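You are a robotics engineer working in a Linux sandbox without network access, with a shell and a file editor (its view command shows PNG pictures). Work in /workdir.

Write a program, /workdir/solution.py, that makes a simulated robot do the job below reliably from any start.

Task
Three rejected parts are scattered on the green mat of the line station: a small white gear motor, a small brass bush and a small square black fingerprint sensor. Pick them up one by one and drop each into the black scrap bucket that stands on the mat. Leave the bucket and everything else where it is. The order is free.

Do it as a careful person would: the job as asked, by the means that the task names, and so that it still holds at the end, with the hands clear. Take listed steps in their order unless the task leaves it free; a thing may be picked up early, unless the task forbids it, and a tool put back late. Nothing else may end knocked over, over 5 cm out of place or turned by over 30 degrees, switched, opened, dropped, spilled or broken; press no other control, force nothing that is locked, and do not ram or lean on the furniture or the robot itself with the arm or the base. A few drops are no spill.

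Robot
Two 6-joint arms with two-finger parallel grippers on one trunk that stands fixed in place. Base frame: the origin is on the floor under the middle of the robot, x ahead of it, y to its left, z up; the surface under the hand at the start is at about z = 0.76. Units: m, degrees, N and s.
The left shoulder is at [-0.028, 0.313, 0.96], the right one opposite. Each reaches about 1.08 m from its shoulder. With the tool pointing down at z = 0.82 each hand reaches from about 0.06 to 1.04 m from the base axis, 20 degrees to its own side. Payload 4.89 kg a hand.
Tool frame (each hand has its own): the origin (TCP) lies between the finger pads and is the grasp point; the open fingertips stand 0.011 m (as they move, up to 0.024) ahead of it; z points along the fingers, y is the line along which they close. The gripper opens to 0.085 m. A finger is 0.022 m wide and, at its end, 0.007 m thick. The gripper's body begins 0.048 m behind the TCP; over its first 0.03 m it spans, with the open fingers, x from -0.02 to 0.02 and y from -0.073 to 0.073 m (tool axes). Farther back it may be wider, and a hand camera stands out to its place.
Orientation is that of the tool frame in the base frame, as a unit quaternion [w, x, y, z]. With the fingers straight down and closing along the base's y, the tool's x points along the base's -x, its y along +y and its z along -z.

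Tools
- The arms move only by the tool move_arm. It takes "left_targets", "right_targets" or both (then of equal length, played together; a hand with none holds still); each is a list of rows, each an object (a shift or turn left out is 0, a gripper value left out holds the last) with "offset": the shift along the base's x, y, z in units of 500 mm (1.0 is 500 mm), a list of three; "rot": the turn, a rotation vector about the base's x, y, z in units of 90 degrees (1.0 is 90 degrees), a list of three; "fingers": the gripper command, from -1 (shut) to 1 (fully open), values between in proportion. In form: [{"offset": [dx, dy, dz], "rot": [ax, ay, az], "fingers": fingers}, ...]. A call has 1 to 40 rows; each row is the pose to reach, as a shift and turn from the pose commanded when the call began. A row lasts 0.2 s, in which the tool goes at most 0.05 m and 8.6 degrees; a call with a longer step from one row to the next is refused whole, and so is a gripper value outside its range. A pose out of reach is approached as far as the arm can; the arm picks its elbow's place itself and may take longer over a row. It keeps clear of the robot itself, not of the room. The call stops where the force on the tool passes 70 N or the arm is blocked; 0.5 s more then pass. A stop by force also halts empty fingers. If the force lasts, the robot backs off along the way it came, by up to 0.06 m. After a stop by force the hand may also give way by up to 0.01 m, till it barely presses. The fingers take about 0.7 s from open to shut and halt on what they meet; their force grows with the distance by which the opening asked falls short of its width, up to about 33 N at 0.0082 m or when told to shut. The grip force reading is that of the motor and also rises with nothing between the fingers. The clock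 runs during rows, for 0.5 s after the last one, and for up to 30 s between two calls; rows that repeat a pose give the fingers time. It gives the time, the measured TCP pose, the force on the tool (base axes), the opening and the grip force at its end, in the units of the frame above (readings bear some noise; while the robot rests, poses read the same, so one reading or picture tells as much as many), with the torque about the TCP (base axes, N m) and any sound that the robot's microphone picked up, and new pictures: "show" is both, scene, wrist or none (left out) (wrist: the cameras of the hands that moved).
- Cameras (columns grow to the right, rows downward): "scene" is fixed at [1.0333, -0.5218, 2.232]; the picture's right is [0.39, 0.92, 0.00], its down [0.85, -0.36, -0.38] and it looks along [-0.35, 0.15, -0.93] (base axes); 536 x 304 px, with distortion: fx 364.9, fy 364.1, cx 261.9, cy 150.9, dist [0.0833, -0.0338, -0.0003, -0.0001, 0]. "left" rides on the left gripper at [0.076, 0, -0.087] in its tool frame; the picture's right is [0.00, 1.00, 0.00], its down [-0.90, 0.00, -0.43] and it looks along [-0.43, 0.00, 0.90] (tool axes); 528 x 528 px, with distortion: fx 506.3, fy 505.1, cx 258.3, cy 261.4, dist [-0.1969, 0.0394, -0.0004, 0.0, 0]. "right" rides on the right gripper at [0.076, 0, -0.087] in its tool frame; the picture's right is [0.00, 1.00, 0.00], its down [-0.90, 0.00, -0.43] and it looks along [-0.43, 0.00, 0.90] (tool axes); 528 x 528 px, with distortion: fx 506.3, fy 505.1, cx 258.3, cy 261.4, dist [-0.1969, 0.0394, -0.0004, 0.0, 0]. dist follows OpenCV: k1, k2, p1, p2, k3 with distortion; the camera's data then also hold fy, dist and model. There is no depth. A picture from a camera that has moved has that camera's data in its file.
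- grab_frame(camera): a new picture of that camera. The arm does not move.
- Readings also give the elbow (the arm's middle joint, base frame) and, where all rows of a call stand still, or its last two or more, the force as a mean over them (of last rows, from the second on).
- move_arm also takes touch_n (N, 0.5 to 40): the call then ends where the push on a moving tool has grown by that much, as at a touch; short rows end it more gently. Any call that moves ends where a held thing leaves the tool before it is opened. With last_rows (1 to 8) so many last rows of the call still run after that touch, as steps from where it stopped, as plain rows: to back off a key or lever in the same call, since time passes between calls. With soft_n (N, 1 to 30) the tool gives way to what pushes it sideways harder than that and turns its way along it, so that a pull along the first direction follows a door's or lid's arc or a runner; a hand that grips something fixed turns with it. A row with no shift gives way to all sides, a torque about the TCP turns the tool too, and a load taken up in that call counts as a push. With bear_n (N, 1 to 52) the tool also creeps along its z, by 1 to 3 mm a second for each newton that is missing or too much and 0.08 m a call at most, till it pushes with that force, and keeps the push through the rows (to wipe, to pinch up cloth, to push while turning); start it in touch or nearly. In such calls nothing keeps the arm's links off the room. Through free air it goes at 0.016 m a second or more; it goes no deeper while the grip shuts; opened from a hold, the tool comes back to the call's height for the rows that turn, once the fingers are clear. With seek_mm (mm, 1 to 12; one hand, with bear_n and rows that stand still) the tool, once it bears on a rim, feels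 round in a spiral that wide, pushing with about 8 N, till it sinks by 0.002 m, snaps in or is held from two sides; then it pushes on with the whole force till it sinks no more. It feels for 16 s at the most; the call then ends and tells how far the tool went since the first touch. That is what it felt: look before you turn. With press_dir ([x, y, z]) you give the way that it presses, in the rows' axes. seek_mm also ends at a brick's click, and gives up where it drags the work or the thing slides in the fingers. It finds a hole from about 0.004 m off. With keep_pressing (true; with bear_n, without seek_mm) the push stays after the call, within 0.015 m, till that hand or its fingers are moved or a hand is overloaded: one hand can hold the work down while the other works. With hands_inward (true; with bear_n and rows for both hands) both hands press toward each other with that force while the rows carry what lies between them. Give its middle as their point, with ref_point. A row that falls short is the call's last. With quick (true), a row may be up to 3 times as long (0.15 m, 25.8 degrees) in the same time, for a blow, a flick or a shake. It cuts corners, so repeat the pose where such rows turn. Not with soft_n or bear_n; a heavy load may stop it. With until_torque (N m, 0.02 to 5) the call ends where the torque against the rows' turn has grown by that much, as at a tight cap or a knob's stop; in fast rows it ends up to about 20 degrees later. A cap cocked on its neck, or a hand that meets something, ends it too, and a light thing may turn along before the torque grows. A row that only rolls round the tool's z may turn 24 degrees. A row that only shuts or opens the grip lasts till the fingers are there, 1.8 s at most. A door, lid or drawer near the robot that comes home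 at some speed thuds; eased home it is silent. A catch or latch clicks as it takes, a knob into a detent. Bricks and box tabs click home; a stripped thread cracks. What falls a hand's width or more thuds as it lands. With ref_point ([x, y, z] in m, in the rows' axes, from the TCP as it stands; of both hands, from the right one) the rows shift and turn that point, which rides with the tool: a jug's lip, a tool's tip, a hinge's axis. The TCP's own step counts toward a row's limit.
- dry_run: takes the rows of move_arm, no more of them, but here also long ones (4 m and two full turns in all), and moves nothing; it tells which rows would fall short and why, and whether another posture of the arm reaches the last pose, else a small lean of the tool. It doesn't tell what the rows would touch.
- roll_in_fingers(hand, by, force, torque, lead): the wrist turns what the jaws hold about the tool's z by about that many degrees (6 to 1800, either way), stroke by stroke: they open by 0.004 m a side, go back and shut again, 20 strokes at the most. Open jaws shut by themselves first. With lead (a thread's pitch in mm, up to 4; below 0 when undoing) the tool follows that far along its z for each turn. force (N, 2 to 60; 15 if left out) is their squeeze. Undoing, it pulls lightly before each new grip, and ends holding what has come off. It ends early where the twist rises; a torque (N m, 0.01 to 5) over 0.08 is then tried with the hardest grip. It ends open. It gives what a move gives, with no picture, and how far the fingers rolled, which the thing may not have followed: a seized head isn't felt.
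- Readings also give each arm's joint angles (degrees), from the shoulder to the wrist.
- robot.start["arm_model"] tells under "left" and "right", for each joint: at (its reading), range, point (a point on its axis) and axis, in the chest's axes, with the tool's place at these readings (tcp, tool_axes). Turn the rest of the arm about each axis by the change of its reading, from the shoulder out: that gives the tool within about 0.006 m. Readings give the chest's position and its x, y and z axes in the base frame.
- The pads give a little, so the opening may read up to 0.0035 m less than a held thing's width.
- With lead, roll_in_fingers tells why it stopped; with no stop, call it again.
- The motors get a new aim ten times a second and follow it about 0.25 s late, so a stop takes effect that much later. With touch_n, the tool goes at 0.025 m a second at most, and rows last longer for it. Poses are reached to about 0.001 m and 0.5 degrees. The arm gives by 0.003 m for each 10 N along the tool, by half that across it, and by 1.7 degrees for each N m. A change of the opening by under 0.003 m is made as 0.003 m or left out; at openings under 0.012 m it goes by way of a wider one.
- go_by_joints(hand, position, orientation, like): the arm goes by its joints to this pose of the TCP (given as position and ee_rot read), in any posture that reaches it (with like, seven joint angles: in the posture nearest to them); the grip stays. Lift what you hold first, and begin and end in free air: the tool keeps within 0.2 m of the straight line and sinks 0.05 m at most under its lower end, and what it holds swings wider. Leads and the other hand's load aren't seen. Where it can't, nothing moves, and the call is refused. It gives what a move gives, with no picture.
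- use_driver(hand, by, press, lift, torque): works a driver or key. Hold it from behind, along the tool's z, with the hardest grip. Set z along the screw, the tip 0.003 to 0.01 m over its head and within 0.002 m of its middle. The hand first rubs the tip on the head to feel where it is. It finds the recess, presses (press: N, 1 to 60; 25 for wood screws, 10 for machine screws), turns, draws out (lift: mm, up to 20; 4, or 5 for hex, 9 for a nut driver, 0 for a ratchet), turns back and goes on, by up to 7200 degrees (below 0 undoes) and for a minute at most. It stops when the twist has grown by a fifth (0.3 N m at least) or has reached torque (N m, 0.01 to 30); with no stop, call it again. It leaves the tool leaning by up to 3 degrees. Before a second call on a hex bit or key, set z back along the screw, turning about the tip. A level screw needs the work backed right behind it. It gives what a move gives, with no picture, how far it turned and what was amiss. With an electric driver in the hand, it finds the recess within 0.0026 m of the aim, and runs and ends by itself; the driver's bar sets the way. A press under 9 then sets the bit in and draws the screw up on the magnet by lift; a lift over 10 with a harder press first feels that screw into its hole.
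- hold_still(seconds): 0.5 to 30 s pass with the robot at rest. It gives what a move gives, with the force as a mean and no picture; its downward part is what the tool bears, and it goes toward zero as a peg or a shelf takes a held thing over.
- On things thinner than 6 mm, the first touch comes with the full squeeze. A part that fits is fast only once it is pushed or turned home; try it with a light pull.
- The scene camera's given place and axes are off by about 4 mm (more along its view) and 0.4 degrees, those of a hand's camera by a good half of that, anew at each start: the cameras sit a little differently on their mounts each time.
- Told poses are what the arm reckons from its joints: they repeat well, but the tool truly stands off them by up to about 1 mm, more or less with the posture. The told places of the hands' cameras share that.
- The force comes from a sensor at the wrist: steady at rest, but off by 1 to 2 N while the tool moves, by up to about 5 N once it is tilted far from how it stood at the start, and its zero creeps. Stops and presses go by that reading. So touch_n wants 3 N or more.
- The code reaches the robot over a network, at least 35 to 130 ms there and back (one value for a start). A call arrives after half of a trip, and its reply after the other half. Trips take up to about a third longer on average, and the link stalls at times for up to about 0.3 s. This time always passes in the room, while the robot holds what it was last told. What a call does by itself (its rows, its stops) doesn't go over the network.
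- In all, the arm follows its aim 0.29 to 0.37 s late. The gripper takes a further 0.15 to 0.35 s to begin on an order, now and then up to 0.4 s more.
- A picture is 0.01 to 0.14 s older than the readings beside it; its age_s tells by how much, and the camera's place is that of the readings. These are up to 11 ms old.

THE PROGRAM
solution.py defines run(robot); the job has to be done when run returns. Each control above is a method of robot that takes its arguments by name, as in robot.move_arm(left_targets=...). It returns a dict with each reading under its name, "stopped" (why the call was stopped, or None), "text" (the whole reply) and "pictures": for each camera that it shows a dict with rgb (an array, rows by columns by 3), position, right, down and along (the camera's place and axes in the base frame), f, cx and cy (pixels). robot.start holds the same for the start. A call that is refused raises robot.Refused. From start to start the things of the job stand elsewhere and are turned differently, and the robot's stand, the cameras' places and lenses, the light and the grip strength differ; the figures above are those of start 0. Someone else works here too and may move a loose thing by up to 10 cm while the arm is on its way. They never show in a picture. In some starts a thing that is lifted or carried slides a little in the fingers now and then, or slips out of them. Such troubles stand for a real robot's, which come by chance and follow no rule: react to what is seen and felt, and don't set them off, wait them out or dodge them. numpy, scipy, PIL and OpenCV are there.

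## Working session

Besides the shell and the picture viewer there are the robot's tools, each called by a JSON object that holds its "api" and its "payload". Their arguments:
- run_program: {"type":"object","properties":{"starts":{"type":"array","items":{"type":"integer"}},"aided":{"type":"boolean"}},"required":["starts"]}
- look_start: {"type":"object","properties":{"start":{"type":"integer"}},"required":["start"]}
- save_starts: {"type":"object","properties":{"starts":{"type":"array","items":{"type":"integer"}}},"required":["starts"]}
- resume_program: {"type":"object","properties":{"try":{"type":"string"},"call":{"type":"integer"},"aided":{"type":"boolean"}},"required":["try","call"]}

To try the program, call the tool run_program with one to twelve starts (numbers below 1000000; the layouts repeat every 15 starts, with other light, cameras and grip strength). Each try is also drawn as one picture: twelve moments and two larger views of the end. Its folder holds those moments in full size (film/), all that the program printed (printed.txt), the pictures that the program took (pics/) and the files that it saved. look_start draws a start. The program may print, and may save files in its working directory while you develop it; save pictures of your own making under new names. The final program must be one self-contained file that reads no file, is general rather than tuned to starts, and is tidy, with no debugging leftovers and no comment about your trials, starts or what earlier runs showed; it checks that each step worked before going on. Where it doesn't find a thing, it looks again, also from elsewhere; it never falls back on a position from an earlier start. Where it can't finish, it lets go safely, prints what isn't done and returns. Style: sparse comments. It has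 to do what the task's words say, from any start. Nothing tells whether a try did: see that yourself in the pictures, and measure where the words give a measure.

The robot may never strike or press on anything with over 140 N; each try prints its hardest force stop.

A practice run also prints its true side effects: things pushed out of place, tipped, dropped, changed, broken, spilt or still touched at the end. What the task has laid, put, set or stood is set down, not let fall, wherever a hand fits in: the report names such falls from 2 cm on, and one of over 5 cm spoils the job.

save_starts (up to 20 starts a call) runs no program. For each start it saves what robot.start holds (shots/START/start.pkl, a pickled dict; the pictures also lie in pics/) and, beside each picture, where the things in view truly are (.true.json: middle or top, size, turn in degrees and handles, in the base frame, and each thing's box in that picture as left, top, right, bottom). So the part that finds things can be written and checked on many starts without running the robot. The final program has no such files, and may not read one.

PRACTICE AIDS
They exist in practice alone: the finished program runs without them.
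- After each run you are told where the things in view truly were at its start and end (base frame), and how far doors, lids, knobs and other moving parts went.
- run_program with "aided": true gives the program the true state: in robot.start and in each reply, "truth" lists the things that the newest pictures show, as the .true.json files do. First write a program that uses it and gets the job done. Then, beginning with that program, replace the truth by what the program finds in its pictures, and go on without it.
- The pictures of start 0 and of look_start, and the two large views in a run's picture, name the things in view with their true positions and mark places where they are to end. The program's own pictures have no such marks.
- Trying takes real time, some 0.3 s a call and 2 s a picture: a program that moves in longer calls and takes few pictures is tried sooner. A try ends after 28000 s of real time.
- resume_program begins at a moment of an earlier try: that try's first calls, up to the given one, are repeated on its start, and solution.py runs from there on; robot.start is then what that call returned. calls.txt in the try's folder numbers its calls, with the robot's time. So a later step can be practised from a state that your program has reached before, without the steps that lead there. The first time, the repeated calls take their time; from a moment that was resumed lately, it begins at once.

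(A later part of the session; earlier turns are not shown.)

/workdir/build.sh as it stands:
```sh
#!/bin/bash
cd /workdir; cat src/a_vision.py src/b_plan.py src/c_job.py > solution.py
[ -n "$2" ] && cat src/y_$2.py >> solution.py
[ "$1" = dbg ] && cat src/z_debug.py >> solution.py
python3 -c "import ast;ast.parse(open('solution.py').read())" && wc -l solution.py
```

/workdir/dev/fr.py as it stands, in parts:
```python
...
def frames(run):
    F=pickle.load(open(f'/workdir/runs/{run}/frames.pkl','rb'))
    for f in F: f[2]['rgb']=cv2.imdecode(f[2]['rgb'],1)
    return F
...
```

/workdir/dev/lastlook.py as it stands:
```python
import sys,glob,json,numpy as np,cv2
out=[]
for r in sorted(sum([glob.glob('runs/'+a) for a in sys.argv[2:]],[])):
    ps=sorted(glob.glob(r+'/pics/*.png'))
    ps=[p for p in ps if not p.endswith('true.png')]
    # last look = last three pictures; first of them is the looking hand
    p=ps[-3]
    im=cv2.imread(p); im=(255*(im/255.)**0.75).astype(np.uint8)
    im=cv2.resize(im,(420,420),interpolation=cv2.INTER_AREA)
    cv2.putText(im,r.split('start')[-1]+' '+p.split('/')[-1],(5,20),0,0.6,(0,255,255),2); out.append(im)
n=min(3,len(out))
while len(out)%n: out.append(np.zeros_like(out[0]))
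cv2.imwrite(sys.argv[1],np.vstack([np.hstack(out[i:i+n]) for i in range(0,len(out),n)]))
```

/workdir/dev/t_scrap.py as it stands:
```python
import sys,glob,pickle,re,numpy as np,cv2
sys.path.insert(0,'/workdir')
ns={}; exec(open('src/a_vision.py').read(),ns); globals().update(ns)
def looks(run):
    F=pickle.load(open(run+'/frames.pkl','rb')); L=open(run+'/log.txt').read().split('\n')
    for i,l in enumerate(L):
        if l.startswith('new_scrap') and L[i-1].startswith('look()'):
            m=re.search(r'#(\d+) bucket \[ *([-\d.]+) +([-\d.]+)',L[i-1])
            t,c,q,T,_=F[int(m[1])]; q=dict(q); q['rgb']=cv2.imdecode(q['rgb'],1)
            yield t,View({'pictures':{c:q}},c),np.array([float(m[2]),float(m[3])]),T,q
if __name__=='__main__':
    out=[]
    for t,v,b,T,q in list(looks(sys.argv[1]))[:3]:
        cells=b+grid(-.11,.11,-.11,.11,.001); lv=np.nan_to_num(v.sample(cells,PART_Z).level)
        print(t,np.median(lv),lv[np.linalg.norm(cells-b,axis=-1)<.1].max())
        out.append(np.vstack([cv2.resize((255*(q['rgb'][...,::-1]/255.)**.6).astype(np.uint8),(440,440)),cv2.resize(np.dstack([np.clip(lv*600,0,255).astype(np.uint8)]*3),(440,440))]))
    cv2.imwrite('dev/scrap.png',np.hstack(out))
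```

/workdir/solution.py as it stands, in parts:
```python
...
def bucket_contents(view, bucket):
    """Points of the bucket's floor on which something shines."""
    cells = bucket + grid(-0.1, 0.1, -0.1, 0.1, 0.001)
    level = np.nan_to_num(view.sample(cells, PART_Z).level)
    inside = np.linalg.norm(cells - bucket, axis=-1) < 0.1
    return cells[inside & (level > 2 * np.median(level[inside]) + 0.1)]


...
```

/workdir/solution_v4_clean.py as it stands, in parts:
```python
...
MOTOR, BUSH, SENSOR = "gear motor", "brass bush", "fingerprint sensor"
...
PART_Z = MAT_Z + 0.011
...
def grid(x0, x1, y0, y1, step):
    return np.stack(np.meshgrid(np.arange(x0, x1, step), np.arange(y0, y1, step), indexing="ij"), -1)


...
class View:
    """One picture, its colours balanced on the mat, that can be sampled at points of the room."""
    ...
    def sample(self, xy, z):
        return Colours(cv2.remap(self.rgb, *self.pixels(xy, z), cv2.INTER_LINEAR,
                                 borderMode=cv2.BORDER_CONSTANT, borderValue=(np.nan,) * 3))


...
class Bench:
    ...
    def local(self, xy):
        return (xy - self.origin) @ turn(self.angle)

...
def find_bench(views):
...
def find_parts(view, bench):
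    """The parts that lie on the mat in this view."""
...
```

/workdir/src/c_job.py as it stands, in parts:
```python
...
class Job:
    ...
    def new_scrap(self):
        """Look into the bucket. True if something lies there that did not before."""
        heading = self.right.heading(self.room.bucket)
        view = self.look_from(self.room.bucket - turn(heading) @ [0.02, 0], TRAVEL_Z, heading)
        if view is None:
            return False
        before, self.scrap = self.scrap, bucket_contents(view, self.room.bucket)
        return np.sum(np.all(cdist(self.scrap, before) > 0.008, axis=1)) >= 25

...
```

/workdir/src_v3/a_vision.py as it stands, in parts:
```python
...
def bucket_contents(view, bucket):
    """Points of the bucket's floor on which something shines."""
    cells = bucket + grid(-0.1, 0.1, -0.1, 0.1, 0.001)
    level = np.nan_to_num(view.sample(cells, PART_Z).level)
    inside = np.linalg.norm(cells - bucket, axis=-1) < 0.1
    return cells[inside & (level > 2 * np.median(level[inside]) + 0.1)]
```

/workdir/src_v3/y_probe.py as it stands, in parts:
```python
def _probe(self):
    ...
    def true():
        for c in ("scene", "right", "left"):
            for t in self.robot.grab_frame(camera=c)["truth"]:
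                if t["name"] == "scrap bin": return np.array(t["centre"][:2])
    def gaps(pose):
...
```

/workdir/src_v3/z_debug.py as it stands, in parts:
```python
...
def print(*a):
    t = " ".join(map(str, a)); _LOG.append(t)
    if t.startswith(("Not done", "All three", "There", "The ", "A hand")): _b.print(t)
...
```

View /workdir/dev/scrap.png

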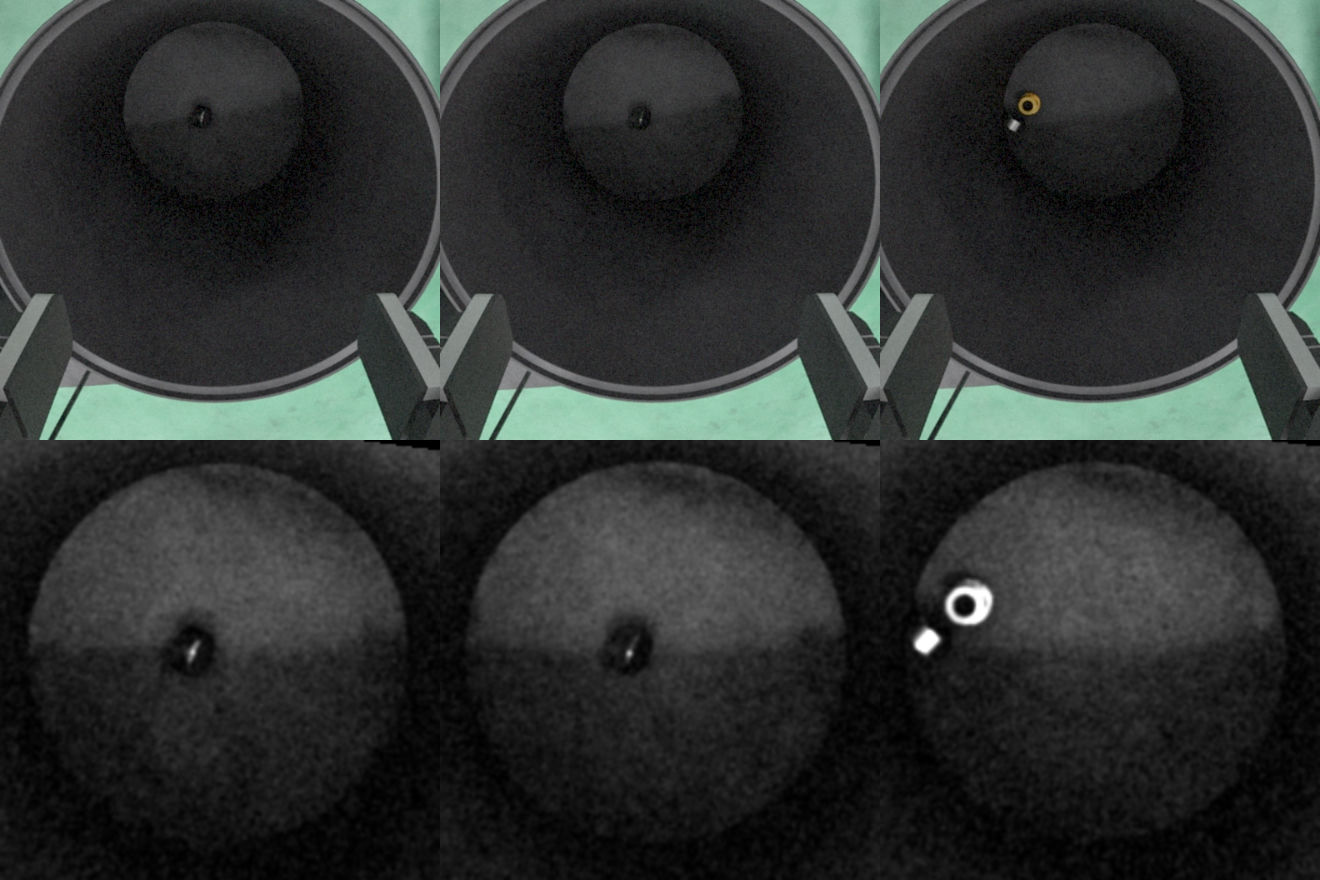

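```bash
cd /workdir && cat > dev/t_scrap2.py <<'E'
import sys; sys.path.insert(0,'dev')
from t_scrap import *
import os
if not os.path.exists('dev/scrap_cache.pkl'):
    D=[]
    for run in sorted(glob.glob('runs/*')):
        if not os.path.exists(run+'/frames.pkl') or not os.path.exists(run+'/log.txt'): continue
        try:
            for t,v,b,T,q in looks(run):
                if 'scrap bin' not in T: continue
                c=np.array(T['scrap bin']['centre'][:2])
                P={n:np.array(T[n]['centre'][:2]) for n in (MOTOR,BUSH,SENSOR) if n in T and np.linalg.norm(T[n]['centre'][:2]-c)<.095 and T[n]['centre'][2]<.82}
                cells=b+grid(-.11,.11,-.11,.11,.001)
                D.append((run,t,b,P,np.nan_to_num(v.sample(cells,PART_Z).level)))
        except Exception as e: print(run,repr(e))
    pickle.dump(D,open('dev/scrap_cache.pkl','wb'))
D=pickle.load(open('dev/scrap_cache.pkl','rb')); print(len(D),'looks')
G=grid(-.11,.11,-.11,.11,.001); R=np.linalg.norm(G,axis=-1)
def old(l): return (R<.1)&(l>2*np.median(l[R<.1])+.1)
def med(l,k): return cv2.medianBlur(np.clip(l*200,0,255).astype(np.uint8),k)/200
def new(a,c,k,r=.1): return lambda l:(R<r)&(l>a*med(l,k)+c)
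for nm,f in [('old',old)]+[(f'{a} {c} {k} {r}',new(a,c,k,r)) for a,c in ((1.3,.06),(1.3,.05),(1.2,.05),(1.3,.04),(1.5,.04)) for k in (21,61) for r in (.1,.09)]:
    cnt={MOTOR:[],BUSH:[],SENSOR:[]}; false=[]
    for run,t,b,P,l in D:
        pts=(b+G)[f(l)]; far=np.ones(len(pts),bool)
        for n,p in P.items():
            near=np.linalg.norm(pts-p,axis=1)<(.05 if n==MOTOR else .022); cnt[n].append(near.sum()); far&=~near
        false.append(far.sum())
    print(nm,'sensor',[int(x) for x in sorted(cnt[SENSOR])[:7]],'bush',[int(x) for x in sorted(cnt[BUSH])[:3]],'motor',min(cnt[MOTOR]),'false',[int(x) for x in sorted(false)[-8:]])
E
python3 dev/t_scrap2.py
```

```text
101 looks
old sensor [0, 0, 0, 3, 4, 8, 58] bush [37, 85, 98] motor 595 false [0, 0, 0, 0, 0, 0, 0, 88]
1.3 0.06 21 0.1 sensor [17, 22, 38, 41, 55, 69, 135] bush [140, 141, 154] motor 216 false [0, 0, 0, 0, 0, 0, 0, 148]
1.3 0.06 21 0.09 sensor [17, 22, 38, 41, 55, 69, 135] bush [103, 106, 140] motor 123 false [0, 0, 0, 0, 0, 0, 0, 148]
1.3 0.06 61 0.1 sensor [9, 13, 25, 65, 74, 85, 129] bush [134, 138, 148] motor 691 false [813, 839, 850, 852, 856, 882, 896, 904]
1.3 0.06 61 0.09 sensor [9, 13, 25, 65, 74, 85, 129] bush [103, 105, 134] motor 691 false [86, 86, 97, 100, 106, 144, 215, 280]
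1.3 0.05 21 0.1 sensor [19, 26, 41, 45, 62, 76, 139] bush [145, 147, 161] motor 240 false [0, 0, 0, 0, 1, 1, 1, 153]
1.3 0.05 21 0.09 sensor [19, 26, 41, 45, 62, 76, 139] bush [106, 107, 145] motor 140 false [0, 0, 0, 0, 0, 0, 1, 153]
1.3 0.05 61 0.1 sensor [10, 20, 26, 115, 126, 132, 138] bush [142, 143, 150] motor 701 false [988, 991, 1011, 1020, 1037, 1076, 1087, 1103]
1.3 0.05 61 0.09 sensor [10, 20, 26, 115, 126, 132, 138] bush [105, 106, 142] motor 701 false [139, 144, 152, 156, 172, 175, 244, 320]
1.2 0.05 21 0.1 sensor [22, 34, 42, 49, 64, 80, 141] bush [149, 151, 163] motor 301 false [1, 1, 1, 2, 4, 4, 5, 158]
1.2 0.05 21 0.09 sensor [22, 34, 42, 49, 64, 80, 141] bush [107, 107, 149] motor 178 false [0, 0, 0, 0, 0, 0, 5, 158]
1.2 0.05 61 0.1 sensor [10, 25, 28, 132, 138, 139, 145] bush [146, 146, 154] motor 740 false [1107, 1109, 1110, 1137, 1140, 1161, 1223, 1245]
1.2 0.05 61 0.09 sensor [10, 25, 28, 132, 138, 139, 143] bush [106, 106, 146] motor 730 false [165, 166, 169, 181, 224, 232, 273, 374]
1.3 0.04 21 0.1 sensor [23, 41, 46, 51, 67, 80, 140] bush [150, 153, 166] motor 265 false [3, 3, 4, 4, 4, 6, 6, 161]
1.3 0.04 21 0.09 sensor [23, 41, 46, 51, 67, 80, 140] bush [108, 109, 150] motor 153 false [0, 0, 0, 0, 0, 1, 6, 161]
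1.3 0.04 61 0.1 sensor [11, 28, 30, 138, 139, 149, 159] bush [147, 150, 156] motor 716 false [1169, 1176, 1178, 1198, 1208, 1226, 1291, 1292]
1.3 0.04 61 0.09 sensor [11, 28, 30, 138, 139, 143, 149] bush [106, 108, 147] motor 716 false [216, 217, 232, 261, 282, 285, 302, 377]
1.5 0.04 21 0.1 sensor [21, 35, 42, 44, 61, 77, 136] bush [144, 147, 157] motor 197 false [0, 0, 0, 0, 1, 1, 1, 151]
1.5 0.04 21 0.09 sensor [21, 35, 42, 44, 61, 77, 136] bush [107, 108, 144] motor 105 false [0, 0, 0, 0, 0, 0, 1, 151]
1.5 0.04 61 0.1 sensor [9, 22, 25, 129, 133, 140, 146] bush [141, 142, 149] motor 662 false [965, 972, 983, 988, 992, 1000, 1016, 1062]
1.5 0.04 61 0.09 sensor [9, 22, 25, 129, 133, 138, 140] bush [106, 106, 141] motor 662 false [157, 159, 181, 183, 194, 196, 226, 298]
```

```bash
cd /workdir && python3 - <<'E'
import pickle,numpy as np,cv2
exec(open('src/a_vision.py').read())
D=pickle.load(open('dev/scrap_cache.pkl','rb'))
G=grid(-.11,.11,-.11,.11,.001); R=np.linalg.norm(G,axis=-1)
for run,t,b,P,l in D:
    m=(R<.1)&(l>1.3*cv2.medianBlur(np.clip(l*200,0,255).astype(np.uint8),21)/200+.05)
    pts=(b+G)[m]; far=np.ones(len(pts),bool)
    for n,p in P.items(): far&=np.linalg.norm(pts-p,axis=1)>=(.05 if n==MOTOR else .022)
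    if far.sum()>5:
        print(run,t,P,pts[far].mean(0),np.ptp(pts[far],axis=0))
        import subprocess; print(subprocess.run(f"grep -E 'TRUTH|new_scrap' {run}/log.txt | cut -c1-150",shell=True,capture_output=True,text=True).stdout)
E
```

```text
runs/010_start101 306.5 {} [ 0.76209804 -0.30973856] [0.016 0.015]
   TRUTH t=28.2 fingerprint sensor [0.638, -0.722, 0.766] -> [0.638, -0.722, 0.862] tilt 1
   TRUTH t=31.0 fingerprint sensor [0.638, -0.722, 0.862] -> [0.637, -0.722, 1.105] tilt 0
   TRUTH t=35.5 fingerprint sensor [0.637, -0.722, 1.105] -> [0.583, -0.123, 1.108] tilt 36
   TRUTH t=61.9 brass bush [0.441, -0.114, 0.768] -> [0.465, -0.162, 0.768] tilt 0
   TRUTH t=99.3 gear motor [0.546, -0.019, 0.771] -> [0.838, -0.076, 0.774] tilt 180
new_scrap() -> False 0
```

```bash
cd /workdir && python3 dev/t_scrap.py runs/010_start101 && python3 - <<'E'
p='src/a_vision.py'; s=open(p).read()
a='''    inside = np.linalg.norm(cells - bucket, axis=-1) < 0.1
    return cells[inside & (level > 2 * np.median(level[inside]) + 0.1)]
'''
b='''    floor = cv2.medianBlur(np.clip(200 * level, 0, 255).astype(np.uint8), 21) / 200
    return cells[(np.linalg.norm(cells - bucket, axis=-1) < 0.1) & (level > 1.3 * floor + 0.05)]
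'''
assert a in s; open(p,'w').write(s.replace(a,b))
p='src/c_job.py'; s=open(p).read()
a='axis=1)) >= 25'; assert a in s; open(p,'w').write(s.replace(a,'axis=1)) >= 12'))
E
python3 - <<'E'
# repeat looks with nothing added must not count as new; looks after a drop should
import pickle,numpy as np,cv2
from scipy.spatial.distance import cdist
exec(open('/workdir/src/a_vision.py').read())
D=pickle.load(open('/workdir/dev/scrap_cache.pkl','rb'))
G=grid(-.11,.11,-.11,.11,.001); R=np.linalg.norm(G,axis=-1); last=None; added=[]; same=[]
for run,t,b,P,l in D:
    if run!=last: before,n0,last=np.empty((0,2)),0,run
    pts=(b+G)[(R<.1)&(l>1.3*cv2.medianBlur(np.clip(l*200,0,255).astype(np.uint8),21)/200+.05)]
    k=int(np.sum(np.all(cdist(pts,before)>.008,axis=1))); (added if len(P)>n0 else same).append((k,run[5:])); before,n0=pts,len(P)
print('added',sorted(added)[:6],len(added)); print('same',sorted(same))
E
```

```text
306.5 0.055503845 0.48915648
added [(41, '021_start135'), (45, '016_start127'), (147, '016_start130'), (159, '010_start100'), (159, '016_start128'), (161, '016_start120')] 97
same [(0, '021_start135'), (0, '021_start135'), (1, '021_start135'), (153, '010_start101')]
```

View /workdir/dev/scrap.png

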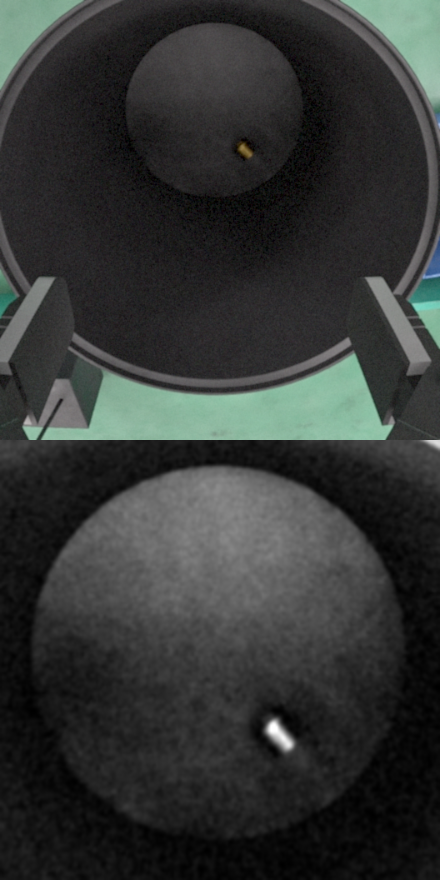

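```bash
cd /workdir && ./build.sh && awk 'length>120' solution.py; grep -cE "pickle|truth|_lose|_stress" solution.py; python3 - <<'E'
import sys; sys.path.insert(0,'dev')
from t_scrap import *
print([len(bucket_contents(v,b)) for t,v,b,T,q in looks('runs/021_start135')])
E
cp solution.py solution_v5_clean.py; tail -95 solution.py
```

```text
898 solution.py
0
[41, 20, 467, 841, 814, 811]
            return False
        spot = part.xy + grid(-0.014, 0.014, -0.014, 0.014, 0.001)
        if self.photograph(arm.side).sample(spot, PART_Z).green.mean() > 0.96:
            print(f"The {part.name} no longer lies where it was seen.")
            return False
        self.move(arm, backed(grasp.low, -0.006), stride=0.003, touch_n=4)
        pose = self.pose(arm)
        if abs(pose[2] - grasp.low[2]) > 0.007:
            return False
        swing = max(0, tip_depth(pose, grasp.width) - tip_depth(pose, grasp.opening))
        self.move(arm, shifted(pose, (swing + 0.002) * UP))
        self.set_fingers(arm, 0)
        if not self.holding(grasp):
            print(f"The fingers did not get hold of the {part.name}.")
            return False
        lifted = self.move(arm, grasp.hover, stride=0.02)
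        if not self.holding(grasp):
            print(f"The {part.name} slipped out of the fingers as it was lifted.")
            return False
        return lifted

    def carry(self, grasp):
        """Bring the part into the bucket's mouth."""
        arm = grasp.arm
        self.move(arm, grasp.top, stride=0.03)
        for _ in range(4):
            aim = self.room.bucket
            goal = plan_drop(self.room, arm, raised(self.pose(arm)), self.obstacle(arm))[0]
            if goal is None or not self.holding(grasp):
                return False
            if self.travel(arm, raised(goal), stride=0.03) and self.holding(grasp):
                self.look(arm)
                if np.linalg.norm(self.room.bucket - aim) < 0.015 and self.move(arm, goal, stride=0.02, touch_n=8):
                    return True
        return False

    def put_back(self, grasp):
        """Set the held part down by where it lay, or failing that on whatever is under the hand."""
        arm = grasp.arm
        if self.travel(arm, grasp.top):
            self.move(arm, grasp.hover)
        pose = self.pose(arm)
        self.move(arm, shifted(pose, (grasp.low[2] - pose[2]) * UP), stride=0.005, touch_n=5)
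        self.set_fingers(arm, grasp.opening)
        self.move(arm, pose)

    def fetch(self, name):
        """One try at getting the part into the bucket."""
        grasp = self.approach(name)
        part = self.seen.pop(name)
        if grasp is None:
            self.last_place.pop(name, None)
            return False
        arm = grasp.arm
        self.last_place[name] = part.xy
        lifted = self.take(grasp, part)
        arrived = lifted and self.carry(grasp)
        if arrived and self.holding(grasp):
            self.set_fingers(arm, FULL_OPENING)
            landed = "thud" in self.state["text"]
            return self.new_scrap() or landed
        if lifted and not self.holding(grasp):
            print(f"The {name} slipped out of the fingers.")
            # A slip stops a move; without a stop, the part fell before the crossing began.
            self.last_place[name] = place = (self.pose(arm) if arrived or self.state["stopped"] else grasp.top)[:2]
            return np.linalg.norm(place - self.room.bucket) < RIM_RADIUS / 2 and self.new_scrap()
        self.misses.append(grasp)
        if self.holding(grasp):
            self.put_back(grasp)
        else:
            self.set_fingers(arm, grasp.opening)
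            self.move(arm, grasp.hover, stride=0.02)
        return False

    def clear_away(self, name):
        for _ in range(4):
            if name not in self.seen and not self.search(name):
                return name in self.last_place and self.new_scrap()
            if self.fetch(name):
                return True
        return False

    def work(self):
        if not self.survey():
            print("Not done: the bench and its scrap bucket were not found.")
            return
        for _ in range(3):
            self.todo = [name for name in self.todo if not self.clear_away(name)]
        if not all([self.park(arm) for arm in self.arms]):
            print("A hand could not be brought to its rest.")
        print("Not done: " + ", ".join(self.todo) if self.todo else "All three parts are in the scrap bucket.")


def run(robot):
    Job(robot).work()
```

{"api": "run_program", "payload": {"starts": [3000,3001,3002,3003,3004,3005,3006,3007,3008,3009,3010,3011]}}

```text
start 3000: the program ran to its end; ended at 294 s after 191 calls; force stops 0; side effects: none; picture: runs/022_start3000/film.png
truly, at the start (base frame, m): gear motor middle [0.573, -0.024, 0.771], turned 172.0 degrees; scrap bin middle [0.786, -0.401, 0.895], turned 80.0 degrees; brass bush middle [0.471, -0.403, 0.768], turned -132.0 degrees; fingerprint sensor middle [0.605, -0.629, 0.766], turned -73.0 degrees
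truly, at the end (base frame, m): gear motor middle [0.822, -0.387, 0.775], turned -50.0 degrees; scrap bin middle [0.786, -0.401, 0.895], turned 80.0 degrees; brass bush middle [0.785, -0.386, 0.772], turned -150.0 degrees; fingerprint sensor middle [0.797, -0.368, 0.77], turned 15.0 degrees
The gear motor slipped out of the fingers as it was lifted.
The gear motor slipped out of the fingers as it was lifted.
The gear motor slipped out of the fingers.
The gear motor slipped out of the fingers as it was lifted.
The gear motor slipped out of the fingers as it was lifted.
All three parts are in the scrap bucket.

start 3001: the program ran to its end; ended at 173 s after 110 calls; force stops 0; side effects: none; picture: runs/022_start3001/film.png
truly, at the start (base frame, m): gear motor middle [0.499, 0.0, 0.771], turned 92.0 degrees; scrap bin middle [0.494, -0.28, 0.895], turned -85.0 degrees; brass bush middle [0.332, -0.132, 0.768], turned -121.0 degrees; fingerprint sensor middle [0.391, -0.466, 0.766], turned -141.0 degrees
truly, at the end (base frame, m): gear motor middle [0.528, -0.261, 0.796], turned -96.0 degrees; scrap bin middle [0.494, -0.28, 0.895], turned -85.0 degrees; brass bush middle [0.536, -0.335, 0.772], turned -113.0 degrees; fingerprint sensor middle [0.491, -0.347, 0.77], turned -122.0 degrees
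The brass bush slipped out of the fingers.
All three parts are in the scrap bucket.

start 3002: the program ran to its end; ended at 326 s after 221 calls; force stops 0; side effects: none; picture: runs/022_start3002/film.png
truly, at the start (base frame, m): gear motor middle [0.369, -0.081, 0.771], turned -117.0 degrees; scrap bin middle [0.467, -0.379, 0.895], turned -8.0 degrees; brass bush middle [0.354, -0.175, 0.768], turned 114.0 degrees; fingerprint sensor middle [0.443, -0.737, 0.766], turned 147.0 degrees
truly, at the end (base frame, m): gear motor middle [0.444, -0.398, 0.775], turned 78.0 degrees; scrap bin middle [0.467, -0.38, 0.895], turned -8.0 degrees; brass bush middle [0.438, -0.342, 0.772], turned -134.0 degrees; fingerprint sensor middle [0.546, -0.379, 0.776], turned 180.0 degrees
The gear motor slipped out of the fingers as it was lifted.
The gear motor slipped out of the fingers.
The gear motor slipped out of the fingers as it was lifted.
The gear motor slipped out of the fingers.
The gear motor slipped out of the fingers as it was lifted.
The gear motor slipped out of the fingers as it was lifted.
All three parts are in the scrap bucket.

start 3003: the program ran to its end; ended at 210 s after 148 calls; force stops 0; side effects: none; picture: runs/022_start3003/film.png
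truly, at the start (base frame, m): gear motor middle [0.524, -0.278, 0.771], turned -157.0 degrees; scrap bin middle [0.622, -0.462, 0.895], turned -94.0 degrees; brass bush middle [0.35, -0.33, 0.768], turned -19.0 degrees; fingerprint sensor middle [0.424, -0.741, 0.766], turned 119.0 degrees
truly, at the end (base frame, m): gear motor middle [0.669, -0.489, 0.78], turned 140.0 degrees; scrap bin middle [0.622, -0.462, 0.895], turned -94.0 degrees; brass bush middle [0.582, -0.479, 0.775], turned -9.0 degrees; fingerprint sensor middle [0.641, -0.507, 0.77], turned -124.0 degrees
The fingerprint sensor slipped out of the fingers.
The fingerprint sensor slipped out of the fingers.
The brass bush slipped out of the fingers.
All three parts are in the scrap bucket.

start 3004: the program ran to its end; ended at 162 s after 105 calls; force stops 0; side effects: none; picture: runs/022_start3004/film.png
truly, at the start (base frame, m): gear motor middle [0.436, -0.212, 0.771], turned -151.0 degrees; scrap bin middle [0.642, -0.493, 0.895], turned -176.0 degrees; brass bush middle [0.642, -0.255, 0.768], turned 142.0 degrees; fingerprint sensor middle [0.367, -0.728, 0.766], turned 62.0 degrees
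truly, at the end (base frame, m): gear motor middle [0.665, -0.448, 0.775], turned 162.0 degrees; scrap bin middle [0.642, -0.493, 0.895], turned -176.0 degrees; fingerprint sensor middle [0.614, -0.558, 0.77], turned 50.0 degrees
The brass bush slipped out of the fingers.
All three parts are in the scrap bucket.

start 3005: the program ran to its end; ended at 140 s after 88 calls; force stops 0; side effects: none; picture: runs/022_start3005/film.png
truly, at the start (base frame, m): gear motor middle [0.768, -0.216, 0.771], turned -38.0 degrees; scrap bin middle [0.549, -0.38, 0.895], turned 97.0 degrees; brass bush middle [0.429, -0.165, 0.768], turned 116.0 degrees; fingerprint sensor middle [0.434, -0.648, 0.766], turned 88.0 degrees
truly, at the end (base frame, m): gear motor middle [0.565, -0.314, 0.775], turned 60.0 degrees; scrap bin middle [0.55, -0.381, 0.895], turned 97.0 degrees; brass bush middle [0.587, -0.457, 0.775], turned -166.0 degrees
All three parts are in the scrap bucket.

start 3006: the program ran to its end; ended at 187 s after 126 calls; force stops 0; side effects: none; picture: runs/022_start3006/film.png
truly, at the start (base frame, m): gear motor middle [0.389, -0.1, 0.771], turned 177.0 degrees; scrap bin middle [0.613, -0.403, 0.895], turned 96.0 degrees; brass bush middle [0.384, -0.191, 0.768], turned -15.0 degrees; fingerprint sensor middle [0.353, -0.888, 0.766], turned -126.0 degrees
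truly, at the end (base frame, m): gear motor middle [0.578, -0.372, 0.775], turned 148.0 degrees; scrap bin middle [0.613, -0.403, 0.895], turned 96.0 degrees; brass bush middle [0.648, -0.402, 0.772], turned -68.0 degrees; fingerprint sensor middle [0.54, -0.364, 0.77], turned -21.0 degrees
The fingerprint sensor no longer lies where it was seen.
The fingerprint sensor slipped out of the fingers.
All three parts are in the scrap bucket.

start 3007: the program ran to its end; ended at 136 s after 85 calls; force stops 0; side effects: none; picture: runs/022_start3007/film.png
truly, at the start (base frame, m): gear motor middle [0.427, -0.01, 0.771], turned -24.0 degrees; scrap bin middle [0.627, -0.453, 0.895], turned 106.0 degrees; brass bush middle [0.495, -0.134, 0.768], turned 39.0 degrees; fingerprint sensor middle [0.35, -0.616, 0.766], turned -80.0 degrees
truly, at the end (base frame, m): gear motor middle [0.581, -0.427, 0.775], turned 125.0 degrees; scrap bin middle [0.626, -0.454, 0.895], turned 106.0 degrees; brass bush middle [0.666, -0.382, 0.775], turned -6.0 degrees; fingerprint sensor middle [0.687, -0.452, 0.77], turned 143.0 degrees
All three parts are in the scrap bucket.

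start 3008: the program ran to its end; ended at 185 s after 126 calls; force stops 0; side effects: none; picture: runs/022_start3008/film.png
truly, at the start (base frame, m): gear motor middle [0.723, -0.47, 0.771], turned -129.0 degrees; scrap bin middle [0.425, -0.535, 0.895], turned -86.0 degrees; brass bush middle [0.454, -0.165, 0.768], turned 9.0 degrees; fingerprint sensor middle [0.594, -0.811, 0.766], turned -113.0 degrees
truly, at the end (base frame, m): gear motor middle [0.481, -0.515, 0.78], turned 21.0 degrees; scrap bin middle [0.425, -0.535, 0.895], turned -86.0 degrees; brass bush middle [0.419, -0.534, 0.772], turned 44.0 degrees; fingerprint sensor middle [0.418, -0.597, 0.77], turned -97.0 degrees
The brass bush no longer lies where it was seen.
The brass bush slipped out of the fingers as it was lifted.
All three parts are in the scrap bucket.

start 3009: the program ran to its end; ended at 132 s after 89 calls; force stops 0; side effects: none; picture: runs/022_start3009/film.png
truly, at the start (base frame, m): gear motor middle [0.562, -0.279, 0.771], turned -79.0 degrees; scrap bin middle [0.671, -0.476, 0.895], turned 70.0 degrees; brass bush middle [0.591, -0.139, 0.768], turned -126.0 degrees; fingerprint sensor middle [0.405, -0.916, 0.766], turned -120.0 degrees
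truly, at the end (base frame, m): gear motor middle [0.681, -0.42, 0.775], turned -119.0 degrees; scrap bin middle [0.671, -0.476, 0.895], turned 70.0 degrees; brass bush middle [0.737, -0.513, 0.772], turned -166.0 degrees; fingerprint sensor middle [0.728, -0.469, 0.77], turned 30.0 degrees
All three parts are in the scrap bucket.

start 3010: the program ran to its end; ended at 123 s after 85 calls; force stops 0; side effects: none; picture: runs/022_start3010/film.png
truly, at the start (base frame, m): gear motor middle [0.565, -0.352, 0.771], turned 42.0 degrees; scrap bin middle [0.755, -0.471, 0.895], turned -171.0 degrees; brass bush middle [0.715, -0.304, 0.768], turned -178.0 degrees; fingerprint sensor middle [0.419, -0.725, 0.766], turned -121.0 degrees
truly, at the end (base frame, m): gear motor middle [0.791, -0.515, 0.775], turned -137.0 degrees; scrap bin middle [0.756, -0.47, 0.895], turned -171.0 degrees; brass bush middle [0.733, -0.462, 0.775], turned 103.0 degrees; fingerprint sensor middle [0.826, -0.485, 0.776], turned 73.0 degrees
All three parts are in the scrap bucket.

start 3011: the program ran to its end; ended at 161 s after 104 calls; force stops 0; side effects: none; picture: runs/022_start3011/film.png
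truly, at the start (base frame, m): gear motor middle [0.546, -0.019, 0.771], turned 157.0 degrees; scrap bin middle [0.725, -0.338, 0.895], turned -82.0 degrees; brass bush middle [0.441, -0.114, 0.768], turned -48.0 degrees; fingerprint sensor middle [0.639, -0.721, 0.766], turned 38.0 degrees
truly, at the end (base frame, m): gear motor middle [0.682, -0.347, 0.78], turned -57.0 degrees; scrap bin middle [0.725, -0.338, 0.895], turned -82.0 degrees; brass bush middle [0.771, -0.275, 0.772], turned 72.0 degrees; fingerprint sensor middle [0.753, -0.379, 0.77], turned -153.0 degrees
The fingerprint sensor no longer lies where it was seen.
All three parts are in the scrap bucket.
```

```bash
cd /workdir && python3 dev/lastlook.py dev/last022.png '022_start3004' '022_start3005' '022_start3001'; python3 - <<'E'
import glob,cv2,numpy as np,json
rows=[]
for r in ('3000','3002'):
    ims=[]
    for p in sorted(glob.glob(f'/workdir/runs/022_start{r}/pics/*.png')):
        if 'scene' in p: continue
        j=json.load(open(p[:-3]+'json'))
        if j['position'][2]<0.925:
            im=cv2.resize(cv2.imread(p),(264,264),interpolation=cv2.INTER_AREA); cv2.putText(im,r+' '+p.split('/')[-1][:9],(3,16),0,.5,(0,255,255),2); ims.append(im)
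    ims=ims[2:9]; ims+= [np.zeros_like(ims[0])]*(7-len(ims)); rows.append(np.hstack(ims))
cv2.imwrite('/workdir/dev/grips.png',np.vstack(rows))
E
grep -v grab runs/022_start3000/calls.txt | sed -n '28,75p' | tr '\n' ';'
```

```text
54 87.2 s move_arm;55 89.6 s move_arm;59 94.1 s move_arm;63 97.7 s move_arm;67 100.2 s move_arm;68 102.4 s move_arm;70 106.1 s move_arm;71 107.3 s move_arm;72 109.0 s move_arm;73 111.0 s move_arm;74 112.8 s move_arm;75 114.0 s move_arm;76 119.7 s move_arm;77 121.8 s move_arm;81 124.9 s move_arm;85 128.5 s move_arm;89 130.7 s move_arm;90 132.9 s move_arm;92 136.6 s move_arm;93 137.8 s move_arm;94 139.9 s move_arm;95 141.7 s move_arm;96 143.5 s move_arm;97 145.3 s move_arm;98 149.5 s move_arm;102 154.1 s move_arm;103 156.3 s move_arm;107 159.9 s move_arm;111 162.4 s move_arm;112 164.6 s move_arm;114 168.3 s move_arm;115 169.5 s move_arm;116 171.2 s move_arm;117 173.6 s move_arm;118 175.9 s move_arm;119 180.7 s move_arm;120 182.8 s move_arm;124 186.3 s move_arm;128 188.5 s move_arm;129 190.7 s move_arm;131 194.4 s move_arm;132 195.6 s move_arm;133 197.8 s move_arm;134 199.9 s move_arm;135 201.7 s move_arm;136 203.0 s move_arm;137 206.0 s move_arm;141 210.5 s move_arm;
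```

View /workdir/dev/last022.png

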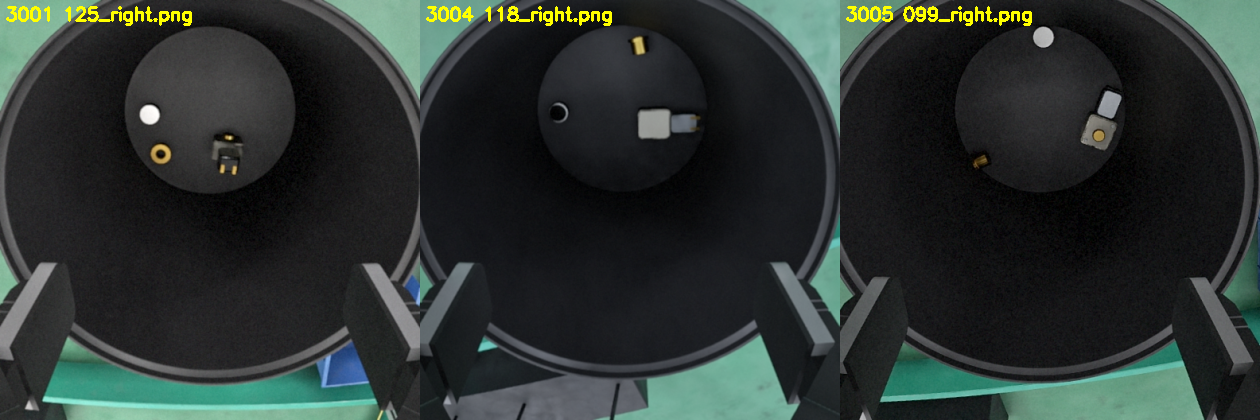

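View /workdir/dev/grips.png

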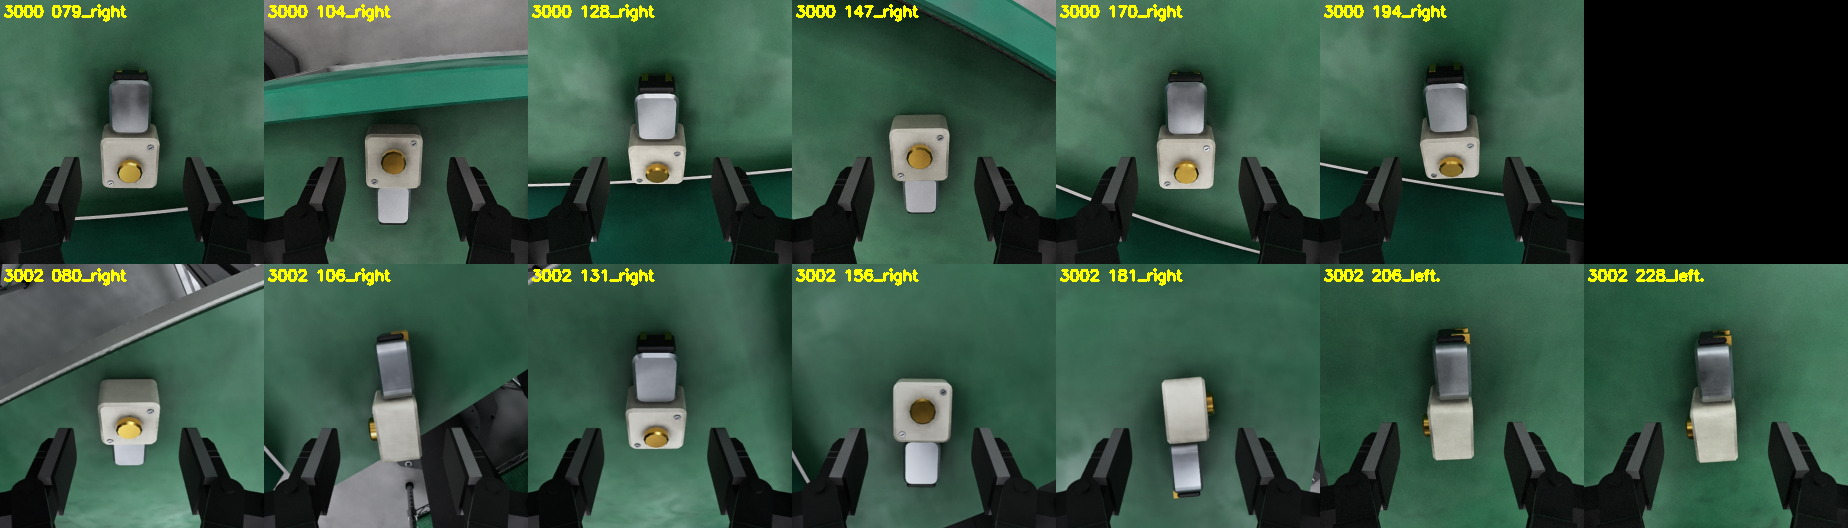

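```bash
cd /workdir && cat > solution.py <<'E'
import numpy as np, cv2
def run(robot):
    def show(tag, o):
        t=[x for x in o.get("truth") or [] if x["name"]=="gear motor"]
        print(tag, o["time_s"], o["right_position"], "open", o["right_opening"], "grip", o["right_finger_force"], "F", o["right_ft_force"], "T", o["right_wrist_torque"], (o.get("stopped") or "")[:70], [(x["centre"], x["tilt"]) for x in t])
    show("start", robot.start)
    show("gripped", robot.move_arm(right_targets=[{}], show="wrist"))
    for i in range(5):
        show("lift", robot.move_arm(right_targets=[{"offset":[0,0,0.02*k]} for k in (1,2)], show="wrist"))
E
```

```text
(no output)
```

{"api": "resume_program", "payload": {"try": "022_start3000", "call": 72, "aided": true}}

```text
start 3000: the program ran to its end; ended at 116 s after 6 calls; force stops 0; side effects: none; picture: runs/023_start3000/film.png
truly, at the start (base frame, m): gear motor middle [0.573, -0.024, 0.771], turned 172.0 degrees; scrap bin middle [0.786, -0.401, 0.895], turned 80.0 degrees; brass bush middle [0.471, -0.403, 0.768], turned -132.0 degrees; fingerprint sensor middle [0.605, -0.629, 0.766], turned -73.0 degrees
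truly, at the end (base frame, m): gear motor middle [0.576, -0.023, 0.771], turned 173.0 degrees; scrap bin middle [0.786, -0.401, 0.895], turned 80.0 degrees; brass bush middle [0.786, -0.403, 0.772], turned -146.0 degrees; fingerprint sensor middle [0.797, -0.368, 0.77], turned 15.0 degrees; parts bin middle [0.77, -0.065, 0.797], turned -86.0 degrees
start 109.0 [0.5731, -0.012, 0.7855] open 0.0318 grip 25.0 F [0.2, 0.1, 0.3] T [0.0, -0.04, -0.02]  [([0.572, -0.024, 0.771], 0)]
gripped 110.0 [0.5731, -0.012, 0.7855] open 0.0318 grip 24.8 F [0.2, -0.1, 0.2] T [0.02, -0.02, -0.02]  [([0.571, -0.024, 0.771], 0)]
lift 111.2 [0.5728, -0.0121, 0.8049] open 0.0318 grip 24.4 F [0.1, -0.3, -0.6] T [0.02, 0.01, 0.01]  [([0.571, -0.024, 0.791], 0)]
lift 112.5 [0.5728, -0.0121, 0.8249] open 0.0318 grip 24.5 F [-0.3, -0.7, -0.2] T [0.1, -0.07, -0.01]  [([0.571, -0.024, 0.811], 0)]
lift 113.9 [0.5728, -0.0124, 0.8448] open 0.0 grip 20.0 F [0.0, -0.3, -0.2] T [0.04, 0.01, 0.0] stopped in row 2 (right hand): the held thing left the tool; the comma [([0.576, -0.023, 0.771], 0)]
lift 115.2 [0.5726, -0.0121, 0.8647] open 0.0 grip 19.7 F [0.1, -0.1, 0.5] T [0.02, 0.0, -0.01]  [([0.576, -0.023, 0.771], 0)]
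lift 116.4 [0.5728, -0.0121, 0.8851] open 0.0 grip 20.8 F [-0.1, 0.1, 0.0] T [-0.02, -0.03, 0.0]  [([0.576, -0.023, 0.771], 0)]
```

```bash
cd /workdir && ./build.sh >/dev/null && python3 - <<'E'
import glob,json,cv2,numpy as np
exec(open('solution.py').read())
def view(p):
    j=json.load(open(p[:-3]+'json')); j['rgb']=cv2.imread(p)[...,::-1]; c=p.split('_')[-1][:-4]
    return View({'pictures':{c:j}},c)
for r in ('3002','3000'):
    ps=sorted(p for p in glob.glob(f'runs/022_start{r}/pics/*.png') if 'scene' not in p)
    bench=find_bench([view(p) for p in ps[:4]]); print(r,bench.origin.round(3),np.degrees(bench.angle))
    for p in ps:
        v=view(p)
        if int(p.split('/')[-1][:3])>62 and v.position[2]<1.0 and v.position[2]>0.925:
            m=[q for q in find_parts(v,bench) if q.name==MOTOR]
            R=v.axes; z=0.9*R[2]-0.43*R[1]
            print(p.split('/')[-1],'tool z',z.round(2),[(q.xy.round(3),'uv',bench.local(q.xy).round(3)) for q in m])
E
grep -v grab runs/022_start3002/calls.txt | sed -n '28,50p' | tr '\n' ';'
```

```text
3002 [0.319 0.045] 0.5
075_right.png tool z [ 0.24 -0.13 -0.96] [(array([ 0.371, -0.082]), 'uv', array([ 0.051, -0.127]))]
101_right.png tool z [ 0.11 -0.08 -0.99] [(array([ 0.355, -0.046]), 'uv', array([ 0.036, -0.091]))]
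126_right.png tool z [ 0.25 -0.11 -0.96] [(array([ 0.406, -0.044]), 'uv', array([ 0.086, -0.089]))]
151_right.png tool z [ 0.26 -0.11 -0.96] [(array([ 0.397, -0.039]), 'uv', array([ 0.078, -0.084]))]
176_right.png tool z [ 0.06 -0.41 -0.91] [(array([ 0.415, -0.072]), 'uv', array([ 0.095, -0.118]))]
201_left.png tool z [ 0.  0. -1.] [(array([ 0.416, -0.069]), 'uv', array([ 0.096, -0.115]))]
223_left.png tool z [ 0.  0. -1.] [(array([ 0.432, -0.117]), 'uv', array([ 0.112, -0.162]))]
3000 [0.325 0.045] -0.5
074_right.png tool z [-0.01 -0.   -1.  ] [(array([ 0.571, -0.024]), 'uv', array([ 0.247, -0.067]))]
099_right.png tool z [ 0.01  0.13 -0.99] [(array([0.569, 0.001]), 'uv', array([ 0.244, -0.042]))]
123_right.png tool z [ 0.03  0.27 -0.96] [(array([ 0.567, -0.007]), 'uv', array([ 0.242, -0.05 ]))]
142_right.png tool z [-0.  0. -1.] [(array([ 0.555, -0.032]), 'uv', array([ 0.23 , -0.075]))]
165_right.png tool z [ 0.01 -0.01 -1.  ] [(array([ 0.555, -0.036]), 'uv', array([ 0.231, -0.08 ]))]
189_right.png tool z [-0.08  0.26 -0.96] [(array([ 0.538, -0.015]), 'uv', array([ 0.213, -0.058]))]
54 85.0 s move_arm;55 88.3 s move_arm;59 91.8 s move_arm;63 95.2 s move_arm;67 97.3 s move_arm;68 99.4 s move_arm;70 102.9 s move_arm;71 104.0 s move_arm;72 105.5 s move_arm;73 107.6 s move_arm;74 109.3 s move_arm;75 110.4 s move_arm;76 114.9 s move_arm;80 119.2 s move_arm;81 123.1 s move_arm;85 126.5 s move_arm;89 128.7 s move_arm;90 130.8 s move_arm;92 134.3 s move_arm;93 135.4 s move_arm;94 137.2 s move_arm;95 139.5 s move_arm;96 142.1 s move_arm;
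```

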